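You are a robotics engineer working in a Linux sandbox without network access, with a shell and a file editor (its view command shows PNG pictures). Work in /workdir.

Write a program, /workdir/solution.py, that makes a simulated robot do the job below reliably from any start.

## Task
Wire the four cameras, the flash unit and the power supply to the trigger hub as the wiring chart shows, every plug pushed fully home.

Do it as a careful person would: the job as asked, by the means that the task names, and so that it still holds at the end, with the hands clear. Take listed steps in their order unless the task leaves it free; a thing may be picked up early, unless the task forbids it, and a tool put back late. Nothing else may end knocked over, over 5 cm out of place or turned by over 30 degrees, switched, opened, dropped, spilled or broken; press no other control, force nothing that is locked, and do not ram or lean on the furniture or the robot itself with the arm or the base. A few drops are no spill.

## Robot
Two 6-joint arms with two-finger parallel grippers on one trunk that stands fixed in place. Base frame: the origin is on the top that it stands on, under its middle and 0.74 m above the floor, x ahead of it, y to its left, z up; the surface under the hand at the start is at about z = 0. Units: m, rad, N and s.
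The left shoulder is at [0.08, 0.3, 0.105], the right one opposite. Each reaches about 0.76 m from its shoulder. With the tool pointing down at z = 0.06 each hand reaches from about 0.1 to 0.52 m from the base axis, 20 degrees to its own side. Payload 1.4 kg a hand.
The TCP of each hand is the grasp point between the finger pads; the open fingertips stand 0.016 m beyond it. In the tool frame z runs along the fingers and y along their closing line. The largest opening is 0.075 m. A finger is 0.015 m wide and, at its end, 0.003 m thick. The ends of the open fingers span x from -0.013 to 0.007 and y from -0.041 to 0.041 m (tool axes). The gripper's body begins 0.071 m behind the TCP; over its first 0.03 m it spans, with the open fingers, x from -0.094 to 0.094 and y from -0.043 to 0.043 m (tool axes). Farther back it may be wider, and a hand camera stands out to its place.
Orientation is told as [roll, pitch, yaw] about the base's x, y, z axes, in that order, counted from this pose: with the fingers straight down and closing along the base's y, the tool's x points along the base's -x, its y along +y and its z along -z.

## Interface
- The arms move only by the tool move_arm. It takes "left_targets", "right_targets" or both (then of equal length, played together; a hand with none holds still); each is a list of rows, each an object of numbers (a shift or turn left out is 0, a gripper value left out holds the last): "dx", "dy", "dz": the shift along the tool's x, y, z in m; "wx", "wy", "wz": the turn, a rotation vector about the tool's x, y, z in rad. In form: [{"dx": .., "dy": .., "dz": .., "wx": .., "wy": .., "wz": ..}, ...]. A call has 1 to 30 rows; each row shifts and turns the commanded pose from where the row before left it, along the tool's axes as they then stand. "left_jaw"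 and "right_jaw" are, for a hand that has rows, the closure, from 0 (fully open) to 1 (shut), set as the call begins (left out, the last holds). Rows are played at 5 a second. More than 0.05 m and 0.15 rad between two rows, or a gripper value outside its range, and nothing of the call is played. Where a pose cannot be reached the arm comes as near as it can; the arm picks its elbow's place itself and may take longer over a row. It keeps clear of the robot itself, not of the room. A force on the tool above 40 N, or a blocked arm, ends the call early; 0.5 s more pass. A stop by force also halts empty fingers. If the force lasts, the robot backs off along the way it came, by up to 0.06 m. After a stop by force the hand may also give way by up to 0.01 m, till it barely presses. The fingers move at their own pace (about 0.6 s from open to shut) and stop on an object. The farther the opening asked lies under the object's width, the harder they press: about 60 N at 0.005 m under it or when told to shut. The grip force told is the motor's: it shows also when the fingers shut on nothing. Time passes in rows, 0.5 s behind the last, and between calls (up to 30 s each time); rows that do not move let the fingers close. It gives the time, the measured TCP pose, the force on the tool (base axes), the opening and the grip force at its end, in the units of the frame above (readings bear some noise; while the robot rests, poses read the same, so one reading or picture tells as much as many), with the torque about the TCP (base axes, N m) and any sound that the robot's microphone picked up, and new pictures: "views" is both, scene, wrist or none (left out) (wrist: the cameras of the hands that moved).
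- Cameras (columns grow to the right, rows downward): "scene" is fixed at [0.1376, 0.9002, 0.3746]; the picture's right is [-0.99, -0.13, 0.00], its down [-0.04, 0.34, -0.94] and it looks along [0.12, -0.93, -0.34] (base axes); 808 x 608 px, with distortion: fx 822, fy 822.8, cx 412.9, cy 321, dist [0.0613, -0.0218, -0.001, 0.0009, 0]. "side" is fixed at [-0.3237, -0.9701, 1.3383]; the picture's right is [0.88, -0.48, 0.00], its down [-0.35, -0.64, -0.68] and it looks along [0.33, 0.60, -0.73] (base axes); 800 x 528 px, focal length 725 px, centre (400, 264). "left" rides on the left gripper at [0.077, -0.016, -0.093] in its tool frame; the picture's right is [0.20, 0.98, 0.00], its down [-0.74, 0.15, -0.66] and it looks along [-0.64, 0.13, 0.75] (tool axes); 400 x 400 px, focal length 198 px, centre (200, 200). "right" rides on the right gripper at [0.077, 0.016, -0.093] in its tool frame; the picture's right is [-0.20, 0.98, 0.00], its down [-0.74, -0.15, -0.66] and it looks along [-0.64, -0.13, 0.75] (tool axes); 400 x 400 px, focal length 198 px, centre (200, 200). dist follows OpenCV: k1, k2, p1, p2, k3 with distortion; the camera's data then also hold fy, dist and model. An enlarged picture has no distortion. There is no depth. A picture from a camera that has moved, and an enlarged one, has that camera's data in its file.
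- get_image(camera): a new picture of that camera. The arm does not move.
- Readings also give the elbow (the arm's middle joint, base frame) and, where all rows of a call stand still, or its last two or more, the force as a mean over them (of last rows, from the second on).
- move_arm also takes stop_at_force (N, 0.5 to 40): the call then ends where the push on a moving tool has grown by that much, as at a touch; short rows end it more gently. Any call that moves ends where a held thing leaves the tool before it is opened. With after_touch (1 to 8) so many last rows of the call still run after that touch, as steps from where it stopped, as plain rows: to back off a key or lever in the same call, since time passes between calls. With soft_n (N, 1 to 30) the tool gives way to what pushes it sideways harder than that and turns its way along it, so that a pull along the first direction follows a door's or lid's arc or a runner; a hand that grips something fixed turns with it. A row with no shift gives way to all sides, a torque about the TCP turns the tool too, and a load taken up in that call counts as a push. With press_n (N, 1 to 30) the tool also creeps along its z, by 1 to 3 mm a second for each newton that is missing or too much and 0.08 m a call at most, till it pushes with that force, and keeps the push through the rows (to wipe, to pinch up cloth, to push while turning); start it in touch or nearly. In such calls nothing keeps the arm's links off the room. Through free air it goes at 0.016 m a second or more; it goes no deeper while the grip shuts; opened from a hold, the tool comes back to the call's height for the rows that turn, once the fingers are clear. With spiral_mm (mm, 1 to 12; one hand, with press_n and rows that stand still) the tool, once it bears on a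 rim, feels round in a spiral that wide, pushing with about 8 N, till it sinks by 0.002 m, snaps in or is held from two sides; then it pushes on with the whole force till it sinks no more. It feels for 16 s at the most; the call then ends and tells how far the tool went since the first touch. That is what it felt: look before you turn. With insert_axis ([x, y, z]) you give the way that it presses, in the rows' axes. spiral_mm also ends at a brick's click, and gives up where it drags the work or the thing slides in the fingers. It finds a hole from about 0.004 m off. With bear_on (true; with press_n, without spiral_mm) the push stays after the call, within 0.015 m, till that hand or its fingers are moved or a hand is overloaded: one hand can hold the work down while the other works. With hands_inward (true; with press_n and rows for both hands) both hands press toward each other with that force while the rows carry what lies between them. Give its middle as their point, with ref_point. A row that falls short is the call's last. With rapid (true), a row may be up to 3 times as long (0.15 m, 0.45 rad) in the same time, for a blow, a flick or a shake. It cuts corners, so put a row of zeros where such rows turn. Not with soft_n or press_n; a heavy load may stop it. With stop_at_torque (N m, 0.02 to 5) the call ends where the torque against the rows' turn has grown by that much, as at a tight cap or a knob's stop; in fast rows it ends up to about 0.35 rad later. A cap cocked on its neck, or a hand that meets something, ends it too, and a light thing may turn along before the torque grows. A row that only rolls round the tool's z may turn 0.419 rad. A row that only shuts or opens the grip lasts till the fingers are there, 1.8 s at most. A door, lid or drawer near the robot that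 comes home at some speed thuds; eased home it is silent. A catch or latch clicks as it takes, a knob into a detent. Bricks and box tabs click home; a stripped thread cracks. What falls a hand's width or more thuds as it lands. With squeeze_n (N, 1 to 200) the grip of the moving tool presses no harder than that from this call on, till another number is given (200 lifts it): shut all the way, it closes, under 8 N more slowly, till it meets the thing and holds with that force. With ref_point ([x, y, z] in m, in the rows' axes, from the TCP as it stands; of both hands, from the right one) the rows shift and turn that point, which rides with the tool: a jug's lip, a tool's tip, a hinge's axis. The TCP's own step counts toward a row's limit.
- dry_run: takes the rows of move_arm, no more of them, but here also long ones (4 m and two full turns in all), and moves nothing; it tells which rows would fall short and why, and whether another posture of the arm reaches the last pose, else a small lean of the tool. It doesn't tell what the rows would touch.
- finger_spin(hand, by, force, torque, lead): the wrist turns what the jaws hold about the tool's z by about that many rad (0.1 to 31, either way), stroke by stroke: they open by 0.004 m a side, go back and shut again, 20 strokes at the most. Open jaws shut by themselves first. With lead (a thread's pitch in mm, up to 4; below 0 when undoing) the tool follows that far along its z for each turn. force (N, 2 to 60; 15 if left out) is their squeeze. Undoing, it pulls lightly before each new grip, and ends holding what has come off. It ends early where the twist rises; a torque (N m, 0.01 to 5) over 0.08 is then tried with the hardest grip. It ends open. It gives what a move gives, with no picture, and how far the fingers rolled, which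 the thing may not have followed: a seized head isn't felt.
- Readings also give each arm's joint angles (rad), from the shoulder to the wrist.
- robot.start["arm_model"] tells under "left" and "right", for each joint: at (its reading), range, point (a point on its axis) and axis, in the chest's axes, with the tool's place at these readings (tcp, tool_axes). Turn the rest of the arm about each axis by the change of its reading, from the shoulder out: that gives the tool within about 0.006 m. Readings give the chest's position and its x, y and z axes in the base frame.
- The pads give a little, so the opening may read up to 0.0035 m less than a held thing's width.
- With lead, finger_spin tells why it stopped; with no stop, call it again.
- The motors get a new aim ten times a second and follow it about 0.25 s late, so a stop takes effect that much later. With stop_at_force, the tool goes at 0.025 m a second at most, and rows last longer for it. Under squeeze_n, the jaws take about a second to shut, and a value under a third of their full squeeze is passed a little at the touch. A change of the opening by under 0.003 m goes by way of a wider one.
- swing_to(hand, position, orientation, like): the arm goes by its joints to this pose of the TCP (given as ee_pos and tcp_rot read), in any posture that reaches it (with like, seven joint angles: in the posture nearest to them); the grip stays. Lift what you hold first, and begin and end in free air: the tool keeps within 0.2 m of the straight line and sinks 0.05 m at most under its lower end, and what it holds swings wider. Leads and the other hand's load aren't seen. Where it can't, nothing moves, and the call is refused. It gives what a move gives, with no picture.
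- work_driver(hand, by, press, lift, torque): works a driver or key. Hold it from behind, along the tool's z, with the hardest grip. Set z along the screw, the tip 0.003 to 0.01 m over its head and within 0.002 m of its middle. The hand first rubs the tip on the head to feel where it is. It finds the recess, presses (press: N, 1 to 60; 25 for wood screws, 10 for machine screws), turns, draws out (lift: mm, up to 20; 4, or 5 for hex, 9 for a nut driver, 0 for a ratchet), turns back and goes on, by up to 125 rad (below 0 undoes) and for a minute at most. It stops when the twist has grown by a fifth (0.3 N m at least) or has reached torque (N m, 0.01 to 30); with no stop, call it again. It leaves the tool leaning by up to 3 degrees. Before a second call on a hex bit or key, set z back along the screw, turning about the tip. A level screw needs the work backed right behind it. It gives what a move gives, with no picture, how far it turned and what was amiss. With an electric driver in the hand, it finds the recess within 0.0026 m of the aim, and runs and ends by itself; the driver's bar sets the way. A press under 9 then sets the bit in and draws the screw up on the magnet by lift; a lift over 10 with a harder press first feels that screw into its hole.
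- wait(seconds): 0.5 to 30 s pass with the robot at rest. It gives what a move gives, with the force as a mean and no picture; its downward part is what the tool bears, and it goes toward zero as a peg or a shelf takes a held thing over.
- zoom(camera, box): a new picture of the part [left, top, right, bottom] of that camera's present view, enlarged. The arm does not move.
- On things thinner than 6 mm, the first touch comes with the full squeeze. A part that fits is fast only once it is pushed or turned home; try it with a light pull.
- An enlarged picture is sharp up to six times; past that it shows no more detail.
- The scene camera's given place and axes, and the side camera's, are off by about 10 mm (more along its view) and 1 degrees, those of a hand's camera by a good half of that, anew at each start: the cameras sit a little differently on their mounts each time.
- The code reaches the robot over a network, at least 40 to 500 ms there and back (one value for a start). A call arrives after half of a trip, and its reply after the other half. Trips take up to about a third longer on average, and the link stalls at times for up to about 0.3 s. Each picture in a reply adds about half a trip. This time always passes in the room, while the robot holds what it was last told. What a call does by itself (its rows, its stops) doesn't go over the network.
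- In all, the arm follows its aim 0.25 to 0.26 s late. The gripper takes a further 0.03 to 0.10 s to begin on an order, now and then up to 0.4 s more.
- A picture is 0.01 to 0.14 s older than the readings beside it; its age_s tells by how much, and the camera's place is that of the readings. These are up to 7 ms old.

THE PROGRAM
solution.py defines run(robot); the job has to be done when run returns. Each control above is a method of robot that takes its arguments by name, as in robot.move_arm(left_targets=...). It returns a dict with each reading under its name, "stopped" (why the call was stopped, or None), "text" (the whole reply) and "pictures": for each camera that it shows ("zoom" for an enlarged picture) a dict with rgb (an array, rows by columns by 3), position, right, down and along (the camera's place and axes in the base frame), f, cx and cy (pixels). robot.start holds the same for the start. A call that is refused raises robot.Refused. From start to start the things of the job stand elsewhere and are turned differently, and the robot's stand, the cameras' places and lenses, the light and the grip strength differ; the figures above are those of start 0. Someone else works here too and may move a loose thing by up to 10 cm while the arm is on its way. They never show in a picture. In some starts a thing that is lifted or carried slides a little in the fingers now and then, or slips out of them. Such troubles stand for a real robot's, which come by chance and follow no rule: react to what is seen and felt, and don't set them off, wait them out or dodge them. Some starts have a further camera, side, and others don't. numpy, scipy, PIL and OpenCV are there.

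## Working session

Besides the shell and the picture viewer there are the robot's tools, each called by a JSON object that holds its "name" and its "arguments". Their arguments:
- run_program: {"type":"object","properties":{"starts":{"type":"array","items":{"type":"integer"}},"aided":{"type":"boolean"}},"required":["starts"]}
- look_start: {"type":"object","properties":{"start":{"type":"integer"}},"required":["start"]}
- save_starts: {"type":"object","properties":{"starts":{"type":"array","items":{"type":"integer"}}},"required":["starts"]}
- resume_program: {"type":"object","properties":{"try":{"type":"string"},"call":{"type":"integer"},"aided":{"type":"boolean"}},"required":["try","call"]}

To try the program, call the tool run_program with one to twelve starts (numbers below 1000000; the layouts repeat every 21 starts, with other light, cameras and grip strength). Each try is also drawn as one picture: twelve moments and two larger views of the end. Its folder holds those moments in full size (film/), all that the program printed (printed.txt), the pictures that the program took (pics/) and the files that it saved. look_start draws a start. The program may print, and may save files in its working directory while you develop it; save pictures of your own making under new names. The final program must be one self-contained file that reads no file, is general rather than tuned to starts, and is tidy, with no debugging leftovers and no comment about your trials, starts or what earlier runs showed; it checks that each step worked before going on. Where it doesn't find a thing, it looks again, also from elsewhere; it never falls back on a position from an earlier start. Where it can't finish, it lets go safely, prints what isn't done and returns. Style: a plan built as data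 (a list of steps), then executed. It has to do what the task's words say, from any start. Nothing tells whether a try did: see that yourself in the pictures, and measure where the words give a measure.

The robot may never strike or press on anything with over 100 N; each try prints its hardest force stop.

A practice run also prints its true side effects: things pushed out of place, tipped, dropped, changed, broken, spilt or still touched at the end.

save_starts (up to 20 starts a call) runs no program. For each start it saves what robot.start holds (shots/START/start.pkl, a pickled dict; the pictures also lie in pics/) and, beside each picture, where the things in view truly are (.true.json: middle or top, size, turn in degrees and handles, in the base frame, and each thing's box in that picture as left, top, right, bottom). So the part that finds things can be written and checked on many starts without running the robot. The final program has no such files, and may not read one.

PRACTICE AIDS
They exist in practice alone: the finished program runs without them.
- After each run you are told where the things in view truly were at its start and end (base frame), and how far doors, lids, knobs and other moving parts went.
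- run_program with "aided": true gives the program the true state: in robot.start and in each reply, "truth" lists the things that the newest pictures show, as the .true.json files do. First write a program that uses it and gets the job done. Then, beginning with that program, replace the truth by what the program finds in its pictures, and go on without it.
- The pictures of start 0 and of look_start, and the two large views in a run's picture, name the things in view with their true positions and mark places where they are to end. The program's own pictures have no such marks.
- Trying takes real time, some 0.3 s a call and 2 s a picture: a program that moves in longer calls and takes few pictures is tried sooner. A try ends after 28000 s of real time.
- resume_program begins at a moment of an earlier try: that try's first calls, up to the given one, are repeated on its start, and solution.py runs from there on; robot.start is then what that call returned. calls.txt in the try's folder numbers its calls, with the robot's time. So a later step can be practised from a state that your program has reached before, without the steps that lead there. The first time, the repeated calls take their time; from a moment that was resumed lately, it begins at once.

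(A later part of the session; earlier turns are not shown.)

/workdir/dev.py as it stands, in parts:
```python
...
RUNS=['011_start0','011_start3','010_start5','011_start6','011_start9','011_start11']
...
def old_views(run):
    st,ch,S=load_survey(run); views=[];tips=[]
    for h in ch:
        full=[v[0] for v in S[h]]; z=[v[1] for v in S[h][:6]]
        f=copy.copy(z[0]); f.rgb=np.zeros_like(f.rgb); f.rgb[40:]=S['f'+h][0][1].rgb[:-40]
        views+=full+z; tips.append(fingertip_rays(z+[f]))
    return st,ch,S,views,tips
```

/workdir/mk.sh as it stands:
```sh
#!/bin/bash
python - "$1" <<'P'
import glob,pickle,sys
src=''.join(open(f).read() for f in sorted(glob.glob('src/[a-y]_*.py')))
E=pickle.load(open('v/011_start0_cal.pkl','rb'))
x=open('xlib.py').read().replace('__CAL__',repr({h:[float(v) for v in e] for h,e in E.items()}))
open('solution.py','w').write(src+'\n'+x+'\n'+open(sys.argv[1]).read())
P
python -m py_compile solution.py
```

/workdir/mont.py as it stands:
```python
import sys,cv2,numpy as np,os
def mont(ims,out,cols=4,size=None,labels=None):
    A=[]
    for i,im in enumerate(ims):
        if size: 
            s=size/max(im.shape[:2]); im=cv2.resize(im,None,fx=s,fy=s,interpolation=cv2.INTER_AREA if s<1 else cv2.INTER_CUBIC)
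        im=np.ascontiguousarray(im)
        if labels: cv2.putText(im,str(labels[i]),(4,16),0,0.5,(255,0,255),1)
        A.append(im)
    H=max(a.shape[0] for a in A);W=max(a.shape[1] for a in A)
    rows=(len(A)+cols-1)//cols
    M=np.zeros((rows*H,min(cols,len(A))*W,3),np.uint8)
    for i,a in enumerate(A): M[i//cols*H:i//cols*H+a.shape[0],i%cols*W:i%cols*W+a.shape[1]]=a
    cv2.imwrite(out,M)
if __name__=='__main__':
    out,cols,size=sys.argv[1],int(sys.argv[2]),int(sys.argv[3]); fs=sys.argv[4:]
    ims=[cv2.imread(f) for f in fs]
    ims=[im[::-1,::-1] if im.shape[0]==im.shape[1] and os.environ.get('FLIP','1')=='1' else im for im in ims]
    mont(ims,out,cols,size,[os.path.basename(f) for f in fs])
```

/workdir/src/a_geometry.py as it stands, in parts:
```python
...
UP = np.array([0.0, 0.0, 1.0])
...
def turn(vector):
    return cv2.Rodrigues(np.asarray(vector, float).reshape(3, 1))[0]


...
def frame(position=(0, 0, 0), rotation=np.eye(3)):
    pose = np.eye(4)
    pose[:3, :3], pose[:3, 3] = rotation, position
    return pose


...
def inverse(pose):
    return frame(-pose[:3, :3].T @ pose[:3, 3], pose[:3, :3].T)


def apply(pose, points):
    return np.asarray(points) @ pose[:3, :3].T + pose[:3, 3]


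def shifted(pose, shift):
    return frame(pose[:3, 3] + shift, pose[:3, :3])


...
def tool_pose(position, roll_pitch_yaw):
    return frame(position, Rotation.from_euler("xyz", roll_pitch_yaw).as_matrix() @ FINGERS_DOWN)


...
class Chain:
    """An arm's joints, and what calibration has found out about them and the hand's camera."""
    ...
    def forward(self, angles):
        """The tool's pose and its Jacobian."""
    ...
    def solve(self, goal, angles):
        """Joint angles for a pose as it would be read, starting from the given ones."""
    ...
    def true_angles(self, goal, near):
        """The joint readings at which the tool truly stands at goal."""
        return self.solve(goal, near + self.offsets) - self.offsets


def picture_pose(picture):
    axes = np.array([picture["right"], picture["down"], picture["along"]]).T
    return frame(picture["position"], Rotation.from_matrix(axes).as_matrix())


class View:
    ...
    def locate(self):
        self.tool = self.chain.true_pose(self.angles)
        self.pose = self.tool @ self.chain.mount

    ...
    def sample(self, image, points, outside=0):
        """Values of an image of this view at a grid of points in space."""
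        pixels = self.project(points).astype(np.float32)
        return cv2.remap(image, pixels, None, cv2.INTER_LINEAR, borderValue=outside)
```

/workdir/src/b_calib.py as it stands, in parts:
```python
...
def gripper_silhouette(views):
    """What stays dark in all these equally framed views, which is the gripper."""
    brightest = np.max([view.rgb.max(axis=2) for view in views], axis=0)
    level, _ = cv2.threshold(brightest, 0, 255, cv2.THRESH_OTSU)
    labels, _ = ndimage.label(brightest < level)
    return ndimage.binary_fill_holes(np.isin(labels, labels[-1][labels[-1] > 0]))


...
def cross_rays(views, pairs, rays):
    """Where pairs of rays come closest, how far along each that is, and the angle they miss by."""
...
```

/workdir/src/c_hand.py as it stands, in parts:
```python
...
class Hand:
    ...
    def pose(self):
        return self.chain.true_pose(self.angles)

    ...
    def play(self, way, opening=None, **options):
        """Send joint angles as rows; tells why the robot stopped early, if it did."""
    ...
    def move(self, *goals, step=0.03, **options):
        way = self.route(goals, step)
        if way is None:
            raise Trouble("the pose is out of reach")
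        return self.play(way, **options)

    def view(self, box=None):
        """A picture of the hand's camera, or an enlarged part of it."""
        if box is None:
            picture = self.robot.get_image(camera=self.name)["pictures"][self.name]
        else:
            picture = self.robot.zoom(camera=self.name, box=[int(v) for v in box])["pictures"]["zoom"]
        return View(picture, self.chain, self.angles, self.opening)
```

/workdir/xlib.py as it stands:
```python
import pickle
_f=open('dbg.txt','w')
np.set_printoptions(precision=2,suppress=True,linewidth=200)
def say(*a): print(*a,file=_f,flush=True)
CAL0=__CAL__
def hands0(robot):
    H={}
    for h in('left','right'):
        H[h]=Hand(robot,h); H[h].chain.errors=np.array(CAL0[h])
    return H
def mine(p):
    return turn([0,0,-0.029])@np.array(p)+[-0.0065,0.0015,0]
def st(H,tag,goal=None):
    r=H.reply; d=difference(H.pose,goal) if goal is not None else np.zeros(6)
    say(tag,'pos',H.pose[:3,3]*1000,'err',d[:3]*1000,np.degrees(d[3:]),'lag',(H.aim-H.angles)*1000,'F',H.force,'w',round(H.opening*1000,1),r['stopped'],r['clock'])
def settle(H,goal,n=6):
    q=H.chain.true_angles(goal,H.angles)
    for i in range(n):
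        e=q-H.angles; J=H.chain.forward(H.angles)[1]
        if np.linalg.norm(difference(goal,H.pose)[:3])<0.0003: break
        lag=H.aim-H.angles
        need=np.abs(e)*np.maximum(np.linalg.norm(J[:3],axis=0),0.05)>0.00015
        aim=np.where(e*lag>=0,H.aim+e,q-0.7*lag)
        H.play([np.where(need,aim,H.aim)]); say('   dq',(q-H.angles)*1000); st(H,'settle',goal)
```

```bash
cd /workdir && cut -c1-210 runs/012_start0/dbg.txt
```

```text
above pos [391.77 297.9   35.08] err [ 1.77 -2.1   5.08] [-0.34 -0.66 -0.25] lag [-3.2  10.24  7.86 -6.53  6.04 -0.68] F [ 0.7 -0.7  2.6] w 20.3 None 2.9
   dq [-1.17  2.95 -3.33 -0.08  5.45 -0.77]
settle pos [389.08 298.68  30.04] err [-0.92 -1.32  0.04] [-0.31  0.03 -0.12] lag [-4.36 13.19  4.53 -6.61 11.49 -0.77] F [ 0.  -0.9  2.4] w 20.3 None 3.7
   dq [-1.46 -2.83 -2.26  2.32 -3.56 -1.08]
settle pos [389.59 300.06  28.6 ] err [-0.41  0.06 -1.4 ] [0.18 0.16 0.04] lag [-5.83 10.36 -5.43 -4.21  7.93 -1.08] F [-3.3  0.5  0. ] w 20.3 None 4.5
   dq [-0.66 -2.28 -1.62  1.24  0.11 -2.23]
settle pos [389.58 299.67  28.9 ] err [-0.42 -0.33 -1.1 ] [-0.04  0.15  0.08] lag [-6.48 -9.53 -7.05  4.19 -5.45 -2.23] F [-0.5 -0.5 -2.1] w 20.3 None 5.3
   dq [ 1.26 -1.19  0.9   1.68  1.23 -1.3 ]
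settle pos [390.62 300.16  29.92] err [ 0.62  0.16 -0.08] [-0.09 -0.08  0.12] lag [ -5.22 -10.72  -6.15   5.87  -4.33  -1.3 ] F [ 6.3  0.1 -1.3] w 20.3 None 6.1
   dq [-2.15 -2.02  1.24  0.14 -0.26  0.2 ]
settle pos [390.3  299.34  29.7 ] err [ 0.3  -0.66 -0.3 ] [ 0.02  0.04 -0.13] lag [  1.51 -12.74   5.55   6.     2.77   0.2 ] F [5.5 0.3 0. ] w 20.3 None 6.9
   dq [-0.41 -2.17  1.    0.56  0.67 -0.04]
settle pos [390.31 299.75  29.61] err [ 0.31 -0.25 -0.39] [-0.04  0.04 -0.03] lag [ -1.46 -14.9    6.54   6.42   3.69  -0.04] F [ 2.3  0.2 -0.2] w 20.3 None 7.7
touch pos [390.32 299.74   9.42] err [  0.32  -0.26 -20.58] [ 0.03 -0.36 -0.01] lag [0. 0. 0. 0. 0. 0.] F [ 0.5 -0.8  0.4] w 20.3 stopped in row 12 (left hand): the force on the tool changed by as much as was a
TIP left [395.15 299.75  -5.83]
rest pos [389.12 299.66   9.  ] err [ -0.88  -0.34 -21.  ] [ 0.02 -0.08 -0.02] lag [-0.14 -0.49 -0.59 -3.93  0.13 -0.18] F [-1.2 -0.2  0.1] w 20.3 None 11.9
above pos [269.08 470.94  34.47] err [-0.92  0.94  4.47] [0.72 0.25 0.27] lag [ -3.39  11.53   7.62 -14.38 -14.39  -4.1 ] F [0.5 0.1 2.8] w 20.3 None 15.4
   dq [ 1.13 -1.55  2.01 -3.14  2.79  3.4 ]
settle pos [269.88 469.88  30.05] err [-0.12 -0.12  0.05] [-0.17  0.05 -0.17] lag [ -2.26   9.98   9.63 -17.51 -11.6   -0.7 ] F [-1.7 -1.1  2.6] w 20.3 None 16.2
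touch pos [269.61 469.88  10.47] err [ -0.39  -0.12 -19.53] [ 0.1  -0.19 -0.14] lag [0. 0. 0. 0. 0. 0.] F [1.6 1.5 0.5] w 20.3 stopped in row 9 (left hand): the force on the tool changed by as much as was asked
TIP left [273.82 472.16  -4.79]
rest pos [269.51 469.68  10.47] err [ -0.49  -0.32 -19.53] [ 0.07 -0.14 -0.08] lag [-0.45 -0.08  0.18 -1.04 -0.55 -1.35] F [-2.  -1.4 -1.7] w 20.3 None 19.8
above pos [386.19 158.95  38.13] err [ 1.19 -1.05  8.13] [-1.09  0.13  0.15] lag [  7.63   9.34  21.56 -25.44  19.04  -0.31] F [1.1 0.7 2.9] w 20.3 None 24.4
   dq [-1.11 -1.8  -5.47  4.33 -3.93  0.73]
settle pos [384.29 160.63  28.09] err [-0.71  0.63 -1.91] [ 0.28  0.07 -0.04] lag [  6.52   7.54  16.09 -21.11  15.11   0.73] F [-3.8  3.1 -0.2] w 20.3 None 25.3
   dq [  4.72   0.47   7.03 -15.61  11.27  -0.93]
settle pos [383.58 160.35  31.58] err [-1.42  0.35  1.58] [-0.4   0.68  0.15] lag [ 0.16 -4.82 -4.24 -0.84  0.7  -0.93] F [-1.4  0.6 -2.1] w 20.3 None 26.1
   dq [  4.47  -1.71   8.06 -13.89  10.13  -0.14]
settle pos [384.17 160.23  31.17] err [-0.83  0.23  1.17] [-0.34  0.62  0.11] lag [  4.63   1.67  11.02 -14.72  10.83  -0.14] F [-0.5 -0.6  0.5] w 20.3 None 26.8
   dq [  0.78  -1.01   7.58 -10.52   3.57  -1.36]
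settle pos [384.74 159.7   31.38] err [-0.26 -0.3   1.38] [-0.11  0.29  0.06] lag [  5.41  -2.18  18.61 -25.24  14.4   -1.36] F [0.3 0.7 0.9] w 20.3 None 27.6
   dq [ 2.29 -0.76 -3.4   6.49  2.74 -1.06]
settle pos [385.5  160.12  29.02] err [ 0.5   0.12 -0.98] [-0.21 -0.06  0.15] lag [  7.7   -2.93  15.21 -18.75  17.14  -1.06] F [ 2.3 -1.5  1.5] w 20.3 None 28.4
   dq [ -0.63  -0.73   4.39 -14.73  -2.29   0.21]
settle pos [383.06 161.04  30.54] err [-1.94  1.04  0.54] [ 0.38  0.53 -0.01] lag [ 7.06 -3.66 -6.25 -1.61 14.85  0.21] F [-1.2  2.2 -3.4] w 20.3 None 29.2
touch pos [386.26 159.67   9.2 ] err [  1.26  -0.33 -20.8 ] [-0.31 -0.35  0.17] lag [0. 0. 0. 0. 0. 0.] F [-3.9  0.8 -1.3] w 20.3 stopped in row 13 (left hand): the force on the tool changed by as much as was a
TIP left [391.08 159.6   -6.06]
rest pos [386.37 159.77   9.3 ] err [  1.37  -0.23 -20.7 ] [-0.31 -0.35  0.17] lag [ 0.38 -0.03  0.46 -0.39  0.1   0.37] F [-1.2  0.9 -0.9] w 20.3 None 33.5
above pos [360.16 470.62  36.73] err [0.16 0.62 6.73] [0.66 0.53 0.04] lag [ -6.04   5.29  22.   -29.11 -15.83  -2.81] F [ 0.  -0.2  2.2] w 20.3 None 37.9
   dq [-2.64  3.51 -4.13  3.18 -4.52 -3.01]
settle pos [359.78 469.57  30.12] err [-0.22 -0.43  0.12] [ 0.24 -0.    0.08] lag [ -8.69   8.8   17.86 -25.93 -20.36  -3.01] F [ 2.3 -0.6  3.5] w 20.3 None 38.7
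   dq [  2.06  -7.74  15.14 -30.06   2.81  -4.05]
settle pos [357.39 468.57  30.76] err [-2.61 -1.43  0.76] [-0.85  1.05  0.3 ] lag [ -6.63   1.06   2.63 -11.91 -17.55  -7.07] F [-2.8 -4.  -1.2] w 20.3 None 39.5
   dq [ -2.2   -6.8   14.76 -12.25 -13.11   3.11]
settle pos [360.49 472.08  31.31] err [0.49 2.08 1.31] [ 0.56  0.58 -0.1 ] lag [  2.44  -7.54  17.39 -24.15  -0.83  -3.95] F [1.8 1.5 0.4] w 20.3 None 40.3
   dq [ -1.29  -6.22  -0.45  -0.01 -10.75   0.42]
settle pos [358.78 470.88  27.84] err [-1.22  0.88 -2.16] [0.33 0.63 0.06] lag [ -3.   -13.76  16.95 -24.16 -11.57   3.18] F [4.9 4.4 0.6] w 20.3 None 41.0
   dq [ 0.77 -6.65 19.73 -0.33 -6.65  0.87]
settle pos [364.45 474.22  33.  ] err [4.45 4.22 3.  ] [ 0.7  -0.45  0.1 ] lag [ -2.23 -20.41   7.86 -24.48 -18.23   3.64] F [-2.2 -2.3 -3.3] w 20.3 None 41.8
   dq [-2.87 -1.96 16.85  1.    2.6  -0.2 ]
settle pos [365.6  471.57  33.85] err [5.6  1.57 3.85] [ 0.33 -0.86 -0.19] lag [ -1.31 -22.36  24.71 -23.15 -15.62   2.57] F [5.8 5.6 1. ] w 20.3 None 42.6
touch pos [361.86 469.99  18.67] err [  1.86  -0.01 -11.33] [ 0.04 -0.41 -0.04] lag [0. 0. 0. 0. 0. 0.] F [-0.4  0.9 -0.7] w 20.3 stopped in row 9 (left hand): the force on the tool changed by as much as was as
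TIP left [366.7  469.99   3.42]
rest pos [361.96 469.98  18.67] err [  1.96  -0.02 -11.33] [ 0.04 -0.41 -0.16] lag [-0.13 -0.37  0.49 -0.36  0.46  1.82] F [-1.7 -0.6 -0.6] w 20.3 None 46.3
above pos [369.8  -58.04  36.81] err [-0.2   1.96  6.81] [ 0.8  -0.15  0.2 ] lag [ -0.12  12.73   8.84 -10.68   9.81   1.05] F [3.1 2.3 3.5] w 20.5 None 53.1
   dq [ 0.29 -5.5   2.82 -4.74  1.04  0.6 ]
settle pos [369.43 -60.4   28.59] err [-0.57 -0.4  -1.41] [-0.23  0.37  0.03] lag [  0.29   7.24  11.66 -15.42  10.85   0.6 ] F [-0.5 -0.5  1.9] w 20.5 None 53.9
   dq [-0.23 -4.57 -0.35  6.2  -2.71  0.19]
settle pos [371.05 -59.64  28.36] err [ 1.05  0.36 -1.64] [-0.08 -0.15 -0.01] lag [-0.23 -9.63 11.31 -9.21  8.13  0.19] F [2.1 1.4 0.5] w 20.5 None 54.6
   dq [-0.71 -3.63 -0.68 -0.44  1.15  0.22]
settle pos [369.24 -60.01  28.46] err [-0.76 -0.01 -1.54] [-0.12  0.25  0.07] lag [ -0.71 -13.26  10.98   6.01  -4.55   0.22] F [3.2 1.8 0.4] w 20.5 None 55.4
   dq [ 1.69 -3.91  1.62 -4.08  0.85  2.14]
settle pos [369.71 -60.99  28.88] err [-0.29 -0.99 -1.12] [-0.22  0.32  0.03] lag [  0.99 -17.16  -6.06   2.37   4.04   2.14] F [-0.6 -1.6 -2.6] w 20.5 None 56.2
   dq [ 1.17 -0.96  0.72 -3.71  0.51  0.29]
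settle pos [369.64 -60.77  29.75] err [-0.36 -0.77 -0.25] [-0.12  0.2  -0.04] lag [  2.15 -18.12   4.96  -5.37   3.69   0.29] F [ 3.2  1.7 -1. ] w 20.5 None 57.0
   dq [-0.14 -0.7  -0.21 -2.11  0.11  1.15]
settle pos [369.46 -60.39  29.64] err [-0.54 -0.39 -0.36] [-0.12  0.14  0.07] lag [  2.01 -18.82   4.76  -7.48   3.3    1.15] F [ 2.1  1.1 -1.3] w 20.5 None 57.7
touch pos [370.68 -59.33  28.94] err [ 0.68  0.67 -1.06] [ 0.03 -0.21  0.02] lag [0. 0. 0. 0. 0. 0.] F [2.7 2.2 0.5] w 20.5 stopped in row 3 (right hand): the force on the tool changed by as much as was asked; 
TIP right [375.47 -59.32  13.67]
rest pos [370.21 -60.24  27.67] err [ 0.21 -0.24 -2.33] [ 0.03 -0.15 -0.04] lag [ 1.35  1.3  -7.05  5.    0.71  0.15] F [3.5 3.  1.4] w 20.5 None 60.1
above pos [250.9  -58.74  37.33] err [0.9  1.26 7.33] [ 0.52 -1.41 -0.63] lag [ -8.49  23.15   3.    -5.42 -18.97 -14.71] F [0.6 0.9 2.9] w 20.5 None 63.0
   dq [-3.59 -1.08 -9.46  5.35  0.87  6.35]
settle pos [247.96 -61.03  27.37] err [-2.04 -1.03 -2.63] [-0.29  0.16  0.57] lag [-12.07  22.07  -6.46  -0.08 -18.11  -8.36] F [ 0.3 -0.3  1.3] w 20.5 None 63.8
   dq [ 1.5  11.59 -7.51  4.12  2.51 -4.27]
settle pos [249.51 -60.4   31.45] err [-0.49 -0.4   1.45] [ 0.51 -0.14 -0.28] lag [-10.58  -3.87 -13.97   4.17 -16.46   1.58] F [ 3.2  5.6 -0.4] w 20.5 None 64.6
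   dq [-6.33 11.29 -7.52  3.7  -6.52 -1.33]
settle pos [248.81 -60.06  31.37] err [-1.19 -0.06  1.37] [ 0.14 -0.53  0.18] lag [  1.07  13.99 -21.49   7.87   5.    -2.44] F [-1.1 -2.1 -1.1] w 20.5 None 65.3
   dq [-3.18  5.66 -3.86  5.2  -1.1  -1.28]
settle pos [249.58 -59.16  30.76] err [-0.42  0.84  0.76] [ 0.3  -0.28  0.09] lag [ -3.93  19.65 -25.34  13.07  -4.6   -2.38] F [-2.5 -2.7 -0.7] w 20.5 None 66.1
   dq [-0.69 -0.96  2.42  3.66 -0.35 -1.04]
settle pos [250.86 -58.58  30.46] err [0.86 1.42 0.46] [ 0.23 -0.19 -0.02] lag [ -4.62  18.69 -22.92  16.73  -4.96  -2.14] F [-2.5 -2.2 -0.2] w 20.5 None 66.9
   dq [ -1.35  12.78 -23.07   4.3   -2.47  -2.86]
settle pos [246.36 -64.47  27.74] err [-3.64 -4.47 -2.26] [-0.31  0.13 -0.12] lag [-5.97 -0.3  -7.03 21.03 -7.07 -3.97] F [4.1 6.4 0.5] w 20.5 None 67.7
touch pos [248.39 -60.53  12.66] err [ -1.61  -0.53 -17.34] [ 0.54 -0.46  0.02] lag [0. 0. 0. 0. 0. 0.] F [0.  0.4 0.3] w 20.5 stopped in row 10 (right hand): the force on the tool changed by as much as was ask
TIP right [252.41 -57.72  -2.57]
rest pos [248.58 -60.73  12.76] err [ -1.42  -0.73 -17.24] [ 0.54 -0.47 -0.09] lag [ 0.8   0.29  0.13 -0.52 -0.43 -1.13] F [1.2 2.8 1.3] w 20.5 None 71.5
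above pos [ 270.61 -443.57   36.01] err [ 0.61 -3.57  6.01] [-0.76 -0.35  0.15] lag [  5.43  10.87  14.56 -13.15  -4.83   9.95] F [1.2 1.  2.4] w 20.5 None 76.4
   dq [-2.93 -0.61 -0.65 -0.53 -5.94  0.82]
settle pos [ 269.52 -440.02   29.67] err [-0.48 -0.02 -0.33] [-0.23  0.27  0.11] lag [  2.5   10.26  13.91 -13.68 -10.77  10.77] F [ 0.5 -1.5  3.4] w 20.5 None 77.2
   dq [ 2.86 -1.45  7.94  1.09  1.49 -0.64]
settle pos [ 272.09 -441.95   31.79] err [ 2.09 -1.95  1.79] [-0.16 -0.41 -0.17] lag [  1.11  -8.63  -1.8  -12.06  -9.28   9.32] F [-2.1  3.  -2.9] w 20.5 None 78.0
   dq [-0.87 -1.44  7.38  0.31 -6.74 -5.92]
settle pos [ 271.66 -441.89   31.62] err [ 1.66 -1.89  1.62] [-0.42 -0.14 -0.39] lag [  0.24 -10.07   8.64   8.75  -0.25   4.04] F [ 0.8 -0.8 -0.5] w 20.5 None 78.7
   dq [ 2.14 -0.49  1.61 -2.01 -4.83  0.85]
settle pos [ 269.25 -441.16   30.25] err [-0.75 -1.16  0.25] [-0.2   0.2  -0.16] lag [  1.97 -10.56  10.25   6.44  -5.08  -1.97] F [ 4.7 -1.6  0.8] w 20.5 None 79.6
   dq [ 2.65  0.36  0.13  0.29 -0.68  5.94]
settle pos [ 269.56 -440.96   30.13] err [-0.44 -0.96  0.13] [-0.14  0.03  0.16] lag [ 4.62 -9.71 10.38 -4.22 -5.76  3.11] F [ 1.8 -0.2  0.6] w 20.5 None 80.3
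   dq [ 0.73 -1.52  1.27 -0.91 -1.56  4.21]
settle pos [ 269.74 -440.58   29.95] err [-0.26 -0.58 -0.05] [-0.1   0.14  0.16] lag [  5.35 -11.59  11.51  -5.41  -6.63   7.32] F [ 1.8 -1.6 -0.6] w 20.5 None 81.1
touch pos [ 270.61 -442.14   12.21] err [  0.61  -2.14 -17.79] [-0.58 -0.45  0.1 ] lag [0. 0. 0. 0. 0. 0.] F [-0.9 -0.1  0.9] w 20.5 stopped in row 10 (right hand): the force on the tool changed by as much as w
TIP right [ 274.88 -444.56   -3.02]
rest pos [ 270.89 -441.69   12.21] err [  0.89  -1.69 -17.79] [-0.64 -0.42  0.2 ] lag [-2.84  0.15 -0.16  0.12 -1.3  -0.78] F [ 0.6 -0.3  0.9] w 20.5 None 84.8
above pos [ 370.4  -440.17   35.08] err [ 0.4  -0.17  5.08] [-0.05  0.09 -0.57] lag [ -0.96   4.54  15.83 -20.3   -4.29 -10.17] F [-0.5 -0.5  2.8] w 20.5 None 88.0
   dq [ 0.29  2.92 -4.42  1.63  1.1  -2.52]
settle pos [ 369.26 -439.45   29.82] err [-0.74  0.55 -0.18] [ 0.09 -0.03 -0.14] lag [ -0.67   7.47  11.41 -18.67  -3.19 -12.7 ] F [ 0.2 -0.4  0.8] w 20.5 None 88.8
   dq [ 0.07  1.18 -3.91 -9.39 -1.09 -0.87]
settle pos [ 366.74 -438.68   29.12] err [-3.26  1.32 -0.88] [ 0.25  0.66 -0.07] lag [ -0.88   8.64 -11.9    3.68   1.14 -11.04] F [-4.4  2.3 -0.9] w 20.5 None 89.6
   dq [-1.97 -0.52  3.21 -9.9  -2.22 -1.62]
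settle pos [ 368.87 -439.08   30.42] err [-1.13  0.92  0.42] [ 0.09  0.43 -0.01] lag [ -2.92   8.12  -8.69 -12.48  -3.02 -11.8 ] F [-3.8  2.1 -0.5] w 20.5 None 90.4
   dq [-0.03 -0.52  2.6  -1.29 -0.07  1.77]
settle pos [ 370.46 -440.3    30.48] err [ 0.46 -0.3   0.48] [-0.05 -0.04  0.1 ] lag [ -2.95  -6.2    8.68 -13.77  -3.09  -8.41] F [ 3.9 -1.6  0.5] w 20.5 None 91.1
   dq [ 0.99 -0.09 -1.77  0.68 -0.55  3.03]
settle pos [ 369.43 -440.34   29.53] err [-0.57 -0.34 -0.47] [-0.05  0.07  0.1 ] lag [ -1.93  -6.29   6.91 -13.09  -3.57  -7.15] F [ 1.6 -0.9  0.1] w 20.5 None 91.9
   dq [-1.64 -1.06 -0.18 -9.28  0.02 -5.54]
settle pos [ 368.05 -438.24   29.38] err [-1.95  1.76 -0.62] [ 0.35  0.55 -0.21] lag [-0.29 -7.27 -5.02 -0.12 -3.   -0.53] F [-1.5  0.8 -2.4] w 20.5 None 92.7
touch pos [ 369.76 -440.49   10.47] err [ -0.24  -0.49 -19.53] [-0.12 -0.26 -0.27] lag [0. 0. 0. 0. 0. 0.] F [ 1.1 -0.5  0.5] w 20.5 stopped in row 12 (right hand): the force on the tool changed by as much as w
TIP right [ 374.56 -440.55   -4.79]
rest pos [ 369.86 -440.11   10.38] err [ -0.14  -0.11 -19.62] [-0.12 -0.26 -0.21] lag [-1.15  0.08 -0.53  0.47 -0.05 -0.14] F [-1.1  0.3  0.1] w 20.5 None 96.9
```

```bash
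cd /workdir && cat > t6.py <<'E'
from dev import *
import matplotlib
E
python -c "import matplotlib" ; cat > t6.py <<'E'
from dev import *
for run in RUNS[:4]:
    log=pickle.load(open(f'runs/{run}/log.pkl','rb')); st=log[0][1]
    ch={h:Chain(st,h) for h in('left','right')}
    for h in ch:
        L=[];T=[]
        for e in log[1:]:
            if not e[0].endswith(h): continue
            o=e[3]; c=ch[h]
            q=c.solve(tool_pose(o[h+'_ee_pos'],o[h+'_tcp_rot']),np.array(o[h+'_joint angles'])[c.moving]); qc=c.solve(frame(e[1],e[2]),q)
            J=c.forward(q)[1]; T.append(-J.T@np.r_[o[h+'_wrist_force'],o[h+'_moment']]); L.append(qc-q)
        L=np.array(L);T=np.array(T)
        f=[np.polyfit(L[:,j],T[:,j],1) for j in range(6)]
        print(run,h,'kp',np.array([a[0] for a in f]),'t0',np.array([a[1] for a in f]),'res',np.array([np.std(T[:,j]-np.polyval(f[j],L[:,j])) for j in range(6)]))
        print('    lag max',L.max(0)*1000,'min',L.min(0)*1000)
print(log[1][3]['text'])
E
python t6.py
```

```text
011_start0 left kp [ 42.23  -7.51 131.68 -27.98 -10.93   4.02] t0 [ 0.03 -0.08  0.42 -0.1  -0.08  0.02] res [0.2  0.4  0.68 0.79 0.13 0.07]
    lag max [ 7.91 13.19  8.18 15.82  7.94 12.13] min [ -7.85 -18.71 -19.69 -10.02 -11.16 -11.81]
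011_start0 right kp [ 15.81 -20.63 131.1   -9.63  -0.52   5.18] t0 [ 0.06 -0.17 -0.05 -0.36 -0.07  0.01] res [0.2  0.37 0.83 0.84 0.1  0.08]
    lag max [11.2  14.89 12.62 13.98 15.25 10.82] min [-12.01 -14.83 -18.7  -14.24 -17.6  -15.21]
011_start3 left kp [ 25.03 -19.06 130.91 -30.8   -0.98   1.57] t0 [ 0.15 -0.12  0.07 -0.52 -0.08 -0.  ] res [0.19 0.36 0.65 0.86 0.14 0.11]
    lag max [10.42 15.96 15.32  7.57 10.88 15.92] min [-15.89 -17.38 -14.28 -15.22 -18.81 -17.98]
011_start3 right kp [ 69.48  -8.23 102.57   0.69 -16.08   2.2 ] t0 [ 0.15  0.01  0.45 -0.04 -0.18  0.02] res [0.14 0.44 0.78 0.76 0.19 0.1 ]
    lag max [ 5.2  14.96  8.46 17.38 11.53  8.25] min [ -8.35 -11.2  -20.4  -10.41 -14.18  -8.58]
010_start5 left kp [ 35.91 -16.63  81.09  13.78  -5.13   2.82] t0 [ 0.05 -0.34 -0.3  -0.4  -0.06  0.01] res [0.17 0.56 0.99 0.76 0.12 0.08]
    lag max [ 4.72 14.7  13.19 22.83  8.06 11.67] min [-10.22 -17.12 -20.21 -16.26 -20.95 -16.74]
010_start5 right kp [ 39.86 -17.61 132.22  -7.98 -10.14   5.71] t0 [ 0.04 -0.15  0.05 -0.29 -0.05 -0.01] res [0.18 0.4  0.72 0.94 0.14 0.1 ]
    lag max [ 8.81 13.27 12.26 11.14 14.35 14.33] min [-10.76 -16.35 -16.2  -14.28 -13.84 -12.69]
011_start6 left kp [ 44.64 -19.43 108.93 -30.14  -0.19   2.76] t0 [ 0.02 -0.22 -0.02 -0.45 -0.02  0.01] res [0.15 0.37 0.52 0.81 0.15 0.06]
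    lag max [ 6.95 15.72 12.14 12.07 13.12 12.46] min [ -8.83 -17.02 -17.01 -11.55 -16.58 -10.87]
011_start6 right kp [ 33.96 -19.4   98.6    5.8   -6.87   6.5 ] t0 [ 0.08 -0.14  0.01 -0.34 -0.11  0.03] res [0.19 0.4  0.72 0.74 0.14 0.1 ]
    lag max [ 7.35 14.11 10.07 13.9  13.79  9.68] min [-10.33 -14.53 -15.28 -10.66 -12.11 -16.39]
clock: 3.1
left_ee_pos: [0.3296, 0.3416, 0.1293]
left_tcp_rot: [0.002, -0.234, -0.345]
left_wrist_force: [3.3, -0.6, 1.1]
left_moment: [0.05, 0.06, 0.05]
left_grip_width: 0.075
left_grip_force: 0.0
left_joint angles: [-0.145, -0.042, 0.0, 1.834, 1.141, 1.463, -0.478]
left_elbow: [0.0681, 0.3007, 0.3699]
right_ee_pos: [0.3988, -0.2944, 0.121]
right_tcp_rot: [0.014, 0.017, 0.014]
right_wrist_force: [-0.1, -0.5, -0.4]
right_moment: [0.01, 0.0, -0.04]
right_grip_width: 0.075
right_grip_force: 0.0
right_joint angles: [0.01, 0.454, 0.0, 1.285, 1.421, 1.557, -0.003]
right_elbow: [0.1967, -0.299, 0.3421]
left joints allow a turn about the tool's z of: [1.571, -2.793]
chest position: [-0.0, 0.0001, 0.1051]
chest axes: [[1.0, 0.0, 0.0], [0.0, 1.0, 0.0], [0.0, 0.0, 1.0]]Traceback (most recent call last):
  File "<string>", line 1, in <module>
    import matplotlib
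ModuleNotFoundError: No module named 'matplotlib'
```

```bash
cd /workdir && cat > t7.py <<'E'
from dev import *
out=[]
for run in RUNS:
    st,ch,S,views,tips=old_views(run); pairs,rays=pickle.load(open(f'v/{run}_m.pkl','rb')); E=pickle.load(open(f'v/{run}_cal.pkl','rb'))
    for h in ch: ch[h].errors=E[h]
    for v in views: v.locate()
    X,r,miss=cross_rays(views,pairs,rays); X=X[(abs(miss)<0.003)&(r.min(1)>0.05)&(r.max(1)<0.45)]
    P=X[(X[:,2]>0.015)&(X[:,2]<0.065)&(X[:,0]>0.38)&(X[:,0]<0.56)]
    best=(0,)
    for k in np.arange(-0.25,0.25,0.002):
        d=P[:,0]-k*P[:,1]; hh=ndimage.gaussian_filter1d(np.histogram(d,np.arange(0.38,0.56,0.0005))[0]*1.,2)
        best=max(best,(hh.max(),k,0.38+(hh.argmax()+.5)*.0005))
    _,k,x0=best; inl=abs(P[:,0]-k*P[:,1]-x0)<0.002; k,x0=np.polyfit(P[inl,1],P[inl,0],1)
    print(run,len(P),inl.sum(),x0,np.degrees(k),np.std((P[:,0]-k*P[:,1]-x0)[inl])*1000)
    s=0.0004; u=np.array([k,1,0])/np.hypot(k,1)
    U,Z=np.meshgrid(np.arange(0.40,-0.40,-s),np.arange(0.085,-0.015,-s))
    W=np.array([x0,0,0])+U[...,None]*u+Z[...,None]*UP
    acc=np.zeros(U.shape+(3,));ws=np.zeros(U.shape)+1e-30
    for h in ch:
      for g in([v[0] for v in S[h]],[v[1] for v in S[h][:6]]):
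        free=(~ndimage.binary_dilation(gripper_silhouette(g),iterations=4)).astype(np.float32)
        for v in g[:6]:
            d=W-v.pose[:3,3]; n=np.linalg.norm(d,axis=2)
            w=(v.sample(free,W)>0.99)*(v.focal/400*0.15/n*np.abs(d[...,0])/n)**6
            acc+=v.sample(v.rgb,W)*w[...,None]; ws+=w
    im=(acc/ws[...,None]).clip(0,255).astype(np.uint8)[...,::-1].copy()
    for z in np.arange(0,0.085,0.01): yy=int((0.085-z)/s); cv2.line(im,(0,yy),(25,yy),(0,0,255),1); cv2.line(im,(1975,yy),(2000,yy),(0,0,255),1)
    out.append(im); pickle.dump((x0,k),open(f'v/{run}_pl.pkl','wb'))
cv2.imwrite('v/a.png',np.vstack(out))
E
rm v/a.png; python t7.py
```

```text
011_start0 646 331 0.43235135802667357 2.1456576495605524 1.035384546985057
011_start3 722 355 0.4311422900109928 -1.600794549852909 0.975547616690622
010_start5 787 420 0.44875030789759224 1.1082946937138713 0.949648875392463
011_start6 276 133 0.43467683708020327 0.4753615234474574 0.9317558409145749
011_start9 503 241 0.43831148183235596 -1.8155887483457085 0.9678032228141925
011_start11 457 208 0.4248714625765111 0.48747565961732475 1.0504532180565471
```

View /workdir/v/a.png

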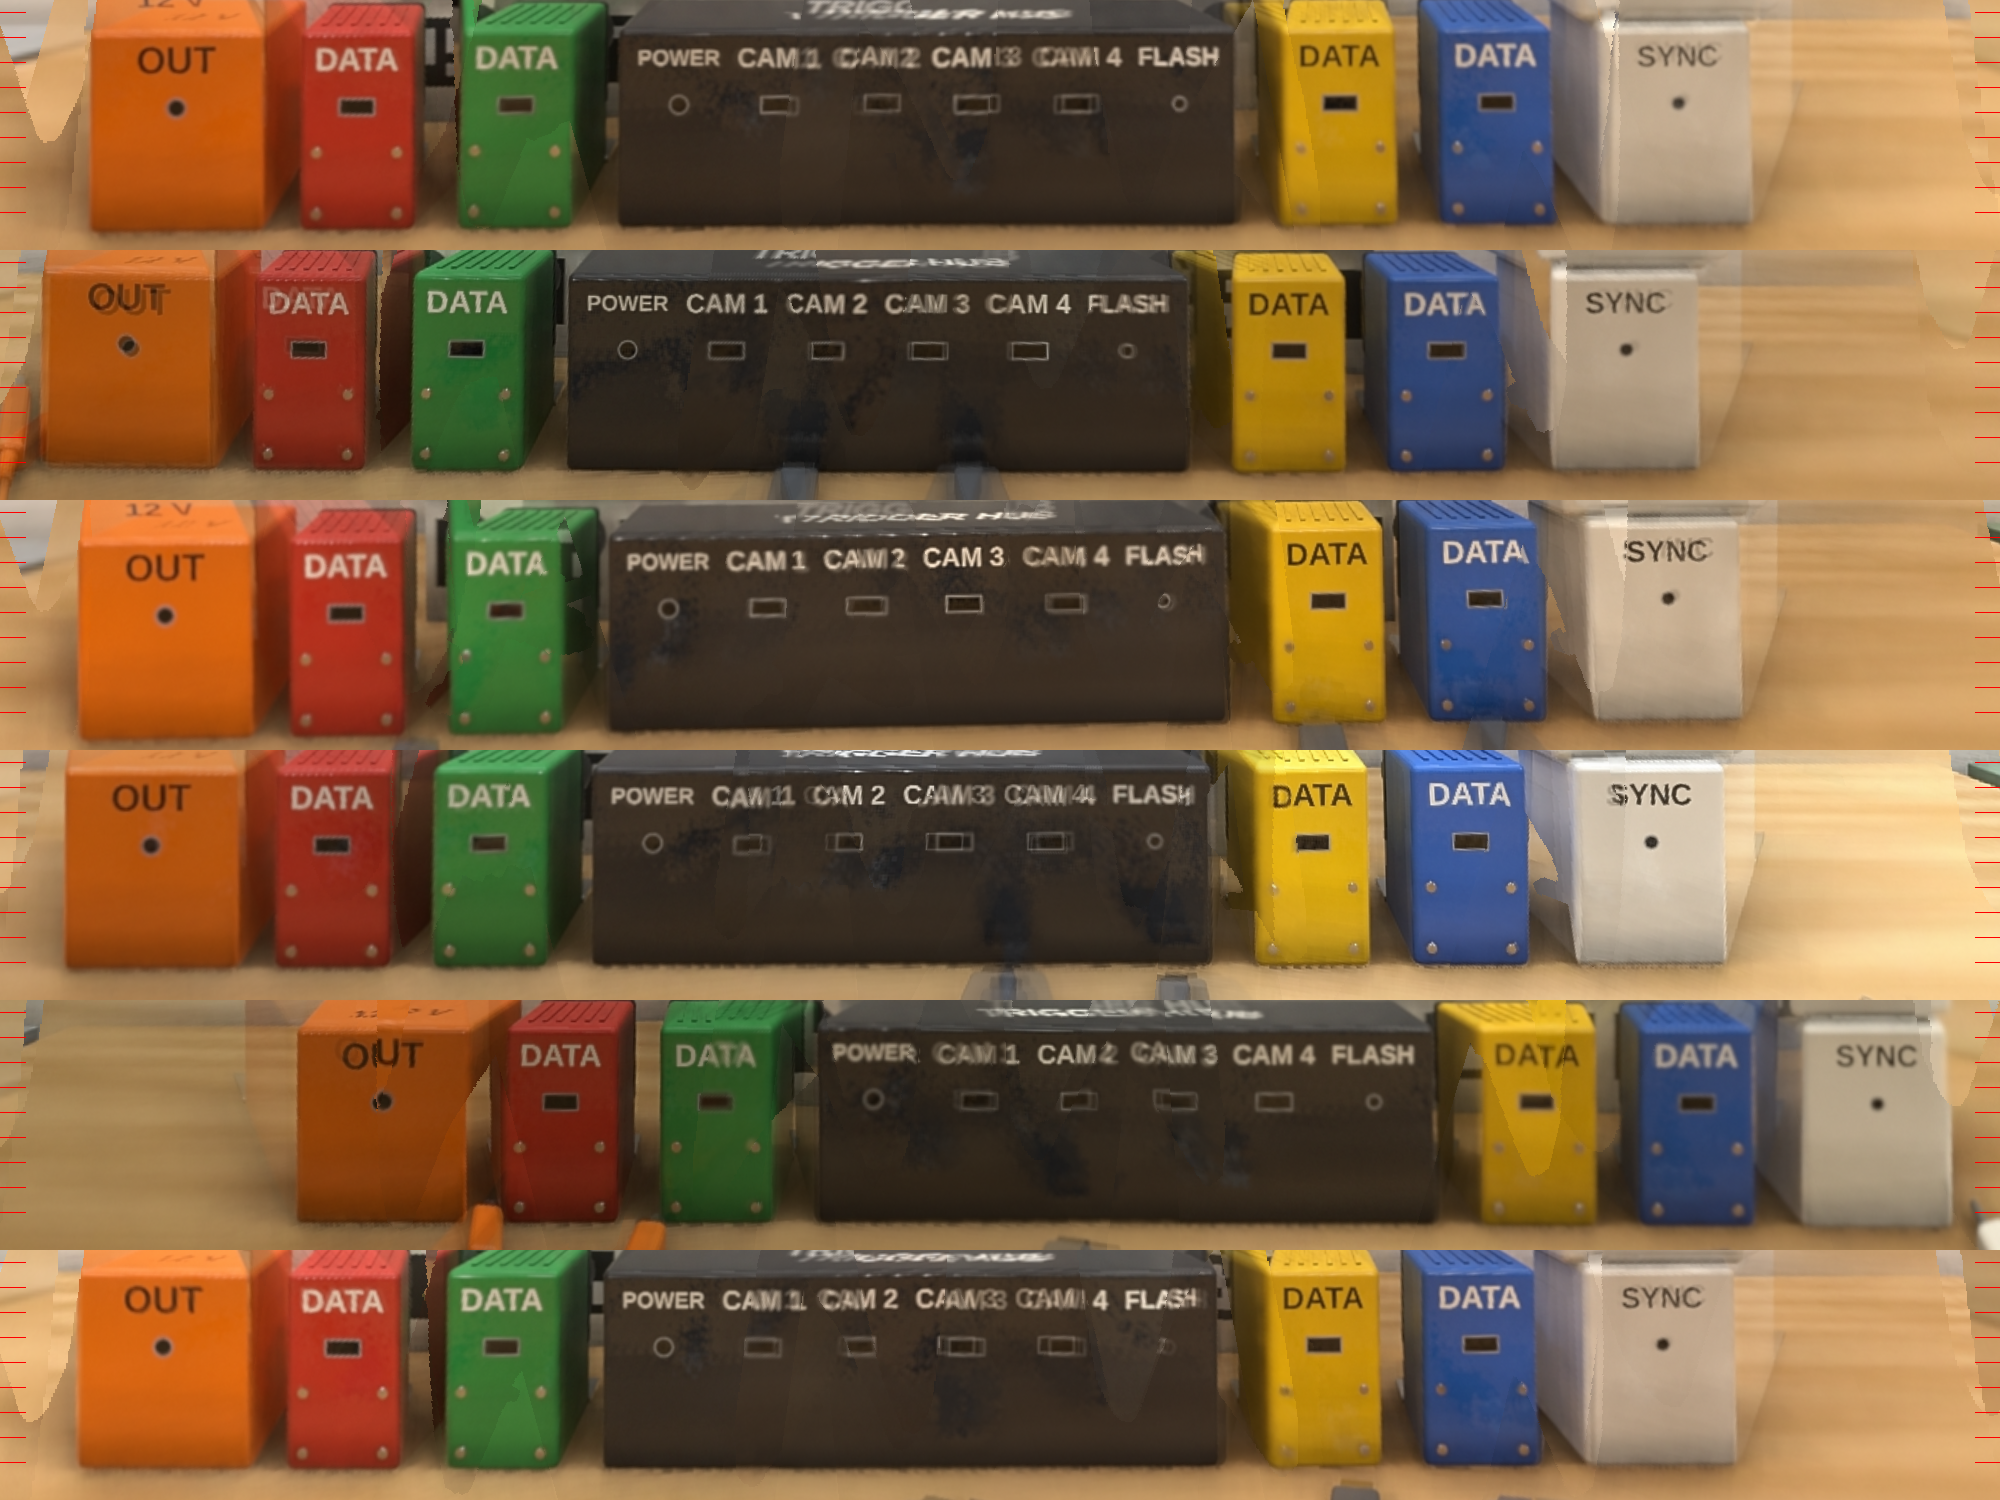

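```bash
cd /workdir && cat >> xlib.py <<'E'
from PIL import Image
def save(name,rgb,flip=True): Image.fromarray(np.ascontiguousarray(rgb[::-1,::-1] if flip else rgb)).save(name+'.png')
def scene(robot,name,p,half=50):
    P=robot.start['pictures']['scene'] if 'START' not in globals() else START['pictures']['scene']
    l=apply(inverse(picture_pose(P)),p); u=l[:2]/l[2]*P['f']+[P['cx'],P['cy']]
    save(name,robot.zoom(camera='scene',box=[int(u[0]-half*1.33),int(u[1]-half),int(u[0]+half*1.33),int(u[1]+half)])['pictures']['zoom']['rgb'],False)
def plug_frame(p,yaw): return frame(p,turn([0,0,yaw]))
GRIP=tool_pose([-0.017,0,-0.0045],[0,-0.45,0])@frame([0,0,-0.016])
def sock(u,z): 
    k=0.03745; return plug_frame([0.43235+u*k,u,z],-k)
def zoomat(A,p,half):
    v=A.view() if 0 else None
    l=apply(inverse(A.pose@A.chain.mount),p); u=l[:2]/l[2]*197.9+200
    u=np.clip(u,half,400-half); return A.view([u[0]-half,u[1]-half,u[0]+half,u[1]+half])
def nudge_to(A,goal,n=3):
    q=A.chain.true_angles(goal,A.angles)
    for i in range(n):
        A.play([A.aim+(q-A.angles)]); st(A,'nudge',goal)
E
cat > x2.py <<'E'
def run(robot):
    H=hands0(robot); A=H['left']; V={}
    yaw=np.radians(-30)-0.029
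    P=plug_frame(mine([0.284,0.237,0])+[0,0,-0.0055+0.0055],yaw)@frame([0.015,0,0])
    G=P@GRIP
    A.move(shifted(G,[0,0,0.10]),shifted(G,[0,0,0.03]),opening=0.035); st(A,'hover')
    V['hover']=zoomat(A,P[:3,3],50)
    A.move(G); st(A,'down',G); nudge_to(A,G,1)
    V['down']=zoomat(A,P[:3,3],40); scene(robot,'s_down',P[:3,3])
    A.play([A.aim]*5,opening=0); st(A,'closed',G); say(A.reply['text'])
    V['closed']=zoomat(A,P[:3,3],40); scene(robot,'s_closed',P[:3,3])
    S=sock(0.2572,0.0422); T=S@frame([-0.008-0.015,0,0])@GRIP
    A.move(shifted(G,[0,0,0.05])); st(A,'lifted')
    V['lifted']=zoomat(A,(A.pose@inverse(GRIP))[:3,3],40); scene(robot,'s_lifted',A.pose[:3,3],100)
    A.move(T@frame([0,-0.02,0])); st(A,'beside',T)
    V['beside']=zoomat(A,S[:3,3],40)
    A.move(T); st(A,'front',T); nudge_to(A,T,2)
    V['front']=zoomat(A,(A.pose@inverse(GRIP))[:3,3],40); scene(robot,'s_front',S[:3,3]); V['full']=A.view()
    for k,v in V.items(): save(k,v.rgb)
    pickle.dump({k:(v.rgb,v.focal,v.centre,v.angles,v.opening) for k,v in V.items()},open('V.pkl','wb'))
E
./mk.sh x2.py
```

```text
(no output)
```

{"name": "run_program", "arguments": {"starts": [0]}}

```text
start 0: the program ran to its end; ended at 14 s after 20 calls; force stops 0; side effects: cr lead a is still touched; picture: runs/013_start0/film.png
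truly, at the start (base frame, m): power lead middle [0.245, 0.35, 0.003]; power plug middle [0.329, 0.421, 0.006], turned -68.0 degrees; power plug middle [0.355, 0.358, 0.006], turned -68.0 degrees; sync lead middle [0.253, -0.32, 0.003]; sync plug middle [0.356, -0.275, 0.006], turned -84.0 degrees; sync plug middle [0.362, -0.343, 0.006], turned -84.0 degrees; data lead middle [0.176, 0.259, 0.003]; data plug middle [0.284, 0.237, 0.006], turned -120.0 degrees; data plug middle [0.25, 0.178, 0.006], turned -120.0 degrees; data lead middle [0.216, 0.138, 0.003]; data plug middle [0.327, 0.121, 0.006], turned -122.0 degrees; data plug middle [0.291, 0.063, 0.006], turned -122.0 degrees; data lead middle [0.279, 0.052, 0.003]; data plug middle [0.387, 0.037, 0.006], turned -116.0 degrees; data plug middle [0.358, -0.024, 0.006], turned -116.0 degrees; data lead middle [0.256, -0.184, 0.003]
truly, at the end (base frame, m): power lead middle [0.245, 0.35, 0.003]; power plug middle [0.329, 0.421, 0.006], turned -68.0 degrees; power plug middle [0.355, 0.358, 0.006], turned -68.0 degrees; sync lead middle [0.253, -0.32, 0.003]; sync plug middle [0.356, -0.275, 0.006], turned -84.0 degrees; sync plug middle [0.362, -0.343, 0.006], turned -84.0 degrees; data lead middle [0.262, 0.287, 0.018]; data plug middle [0.401, 0.268, 0.049], turned -91.0 degrees; data plug middle [0.26, 0.178, 0.006], turned -146.0 degrees; data lead middle [0.216, 0.138, 0.003]; data plug middle [0.327, 0.121, 0.006], turned -121.0 degrees; data plug middle [0.291, 0.063, 0.006], turned -122.0 degrees; data lead middle [0.279, 0.052, 0.003]; data plug middle [0.387, 0.037, 0.006], turned -116.0 degrees; data plug middle [0.358, -0.024, 0.006], turned -116.0 degrees; data lead middle [0.256, -0.184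, 0.003]
```

```bash
cd /workdir && R=runs/013_start0; cut -c1-200 $R/dbg.txt | grep -v -e ^right -e ^chest; cat $R/calls.txt | cut -c1-80; rm v/a.png; FLIP=0 python mont.py v/a.png 4 480 $R/{hover,down,closed,lifted,beside,front,full,s_down,s_closed,s_lifted,s_front}.png
```

```text
hover pos [279.22 237.1   41.41] err [0. 0. 0.] [0. 0. 0.] lag [ 8.57 -4.85  8.92 -2.61 -4.32  3.13] F [ 0.  -0.1  2.3] w 35.1 None 2.5
down pos [277.39 236.88  12.62] err [0.77 2.01 2.72] [ 0.29 -0.12  0.43] lag [  5.06   6.15   8.03 -13.37  -5.97   0.02] F [0.6 0.1 3. ] w 35.1 None 3.4
nudge pos [277.7  235.16  11.43] err [1.08 0.29 1.52] [ 0.17 -0.12 -0.02] lag [  4.91   6.29  14.42 -18.77  -9.04   1.62] F [-1.5  2.4  5.2] w 35.1 None 4.2
closed pos [276.64 233.38  10.95] err [ 0.01 -1.48  1.04] [-0.42  0.09 -0.2 ] lag [  4.8    6.74  11.79 -17.33   2.23  -0.21] F [-0.9  0.9  4. ] w 16.0 None 6.6
clock: 6.6
left_ee_pos: [0.273, 0.2415, 0.0139]
left_tcp_rot: [-0.009, -0.431, -0.492]
left_wrist_force: [-0.9, 0.9, 4.0]
left_mean force: [-1.01, 0.62, 3.89]
left_moment: [0.01, 0.1, 0.02]
left_grip_width: 0.016
left_grip_force: 59.9
left_joint angles: [0.227, -0.339, 0.0, 2.569, 0.494, 1.452, -0.243]
left_elbow: [-0.0063, 0.313, 0.3539]
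left joints allow a turn about the tool's z of: [1.92, -2.443]
lifted pos [275.13 234.18  53.05] err [0. 0. 0.] [0. 0. 0.] lag [  1.59 -12.58 -18.04  19.45   8.81   1.81] F [ 1.9 -0.8 -4.7] w 16.0 None 8.2
beside pos [389.81 236.44  49.96] err [ -5.24 -22.52  -2.15] [-0.03  0.73 -0.63] lag [-8.23  2.18 -8.04 -6.38  3.9   1.21] F [-2.1  0.6  1.1] w 16.0 None 10.5
front pos [393.66 258.45  49.88] err [-1.39 -0.51 -2.22] [0.37 0.66 0.23] lag [-5.41 -7.88  2.27 -6.95 -8.48 -6.4 ] F [ 2.  -1.3  0.8] w 16.0 None 11.4
nudge pos [394.91 259.36  50.51] err [-0.14  0.4  -1.6 ] [0.02 0.48 0.06] lag [ -3.84 -15.82   6.27 -11.31  -7.51  -6.2 ] F [ 2.9 -0.5 -0.3] w 16.0 None 12.2
nudge pos [395.41 259.14  51.88] err [ 0.36  0.18 -0.22] [ 0.02 -0.15 -0.06] lag [ -3.34 -15.24   3.98  -6.93  -7.42  -4.57] F [ 3.  -0.5  0.3] w 16.0 None 12.9
1 2.5 s move_arm
2 2.6 s zoom
3 3.4 s move_arm
4 4.2 s move_arm
5 4.2 s zoom
6 4.3 s zoom
7 6.6 s move_arm
8 6.7 s zoom
9 6.8 s zoom
10 8.2 s move_arm
11 8.2 s zoom
12 8.3 s zoom
13 10.5 s move_arm
14 10.6 s zoom
15 11.4 s move_arm
16 12.2 s move_arm
17 12.9 s move_arm
18 13.0 s zoom
19 13.1 s zoom
20 13.6 s get_image
```

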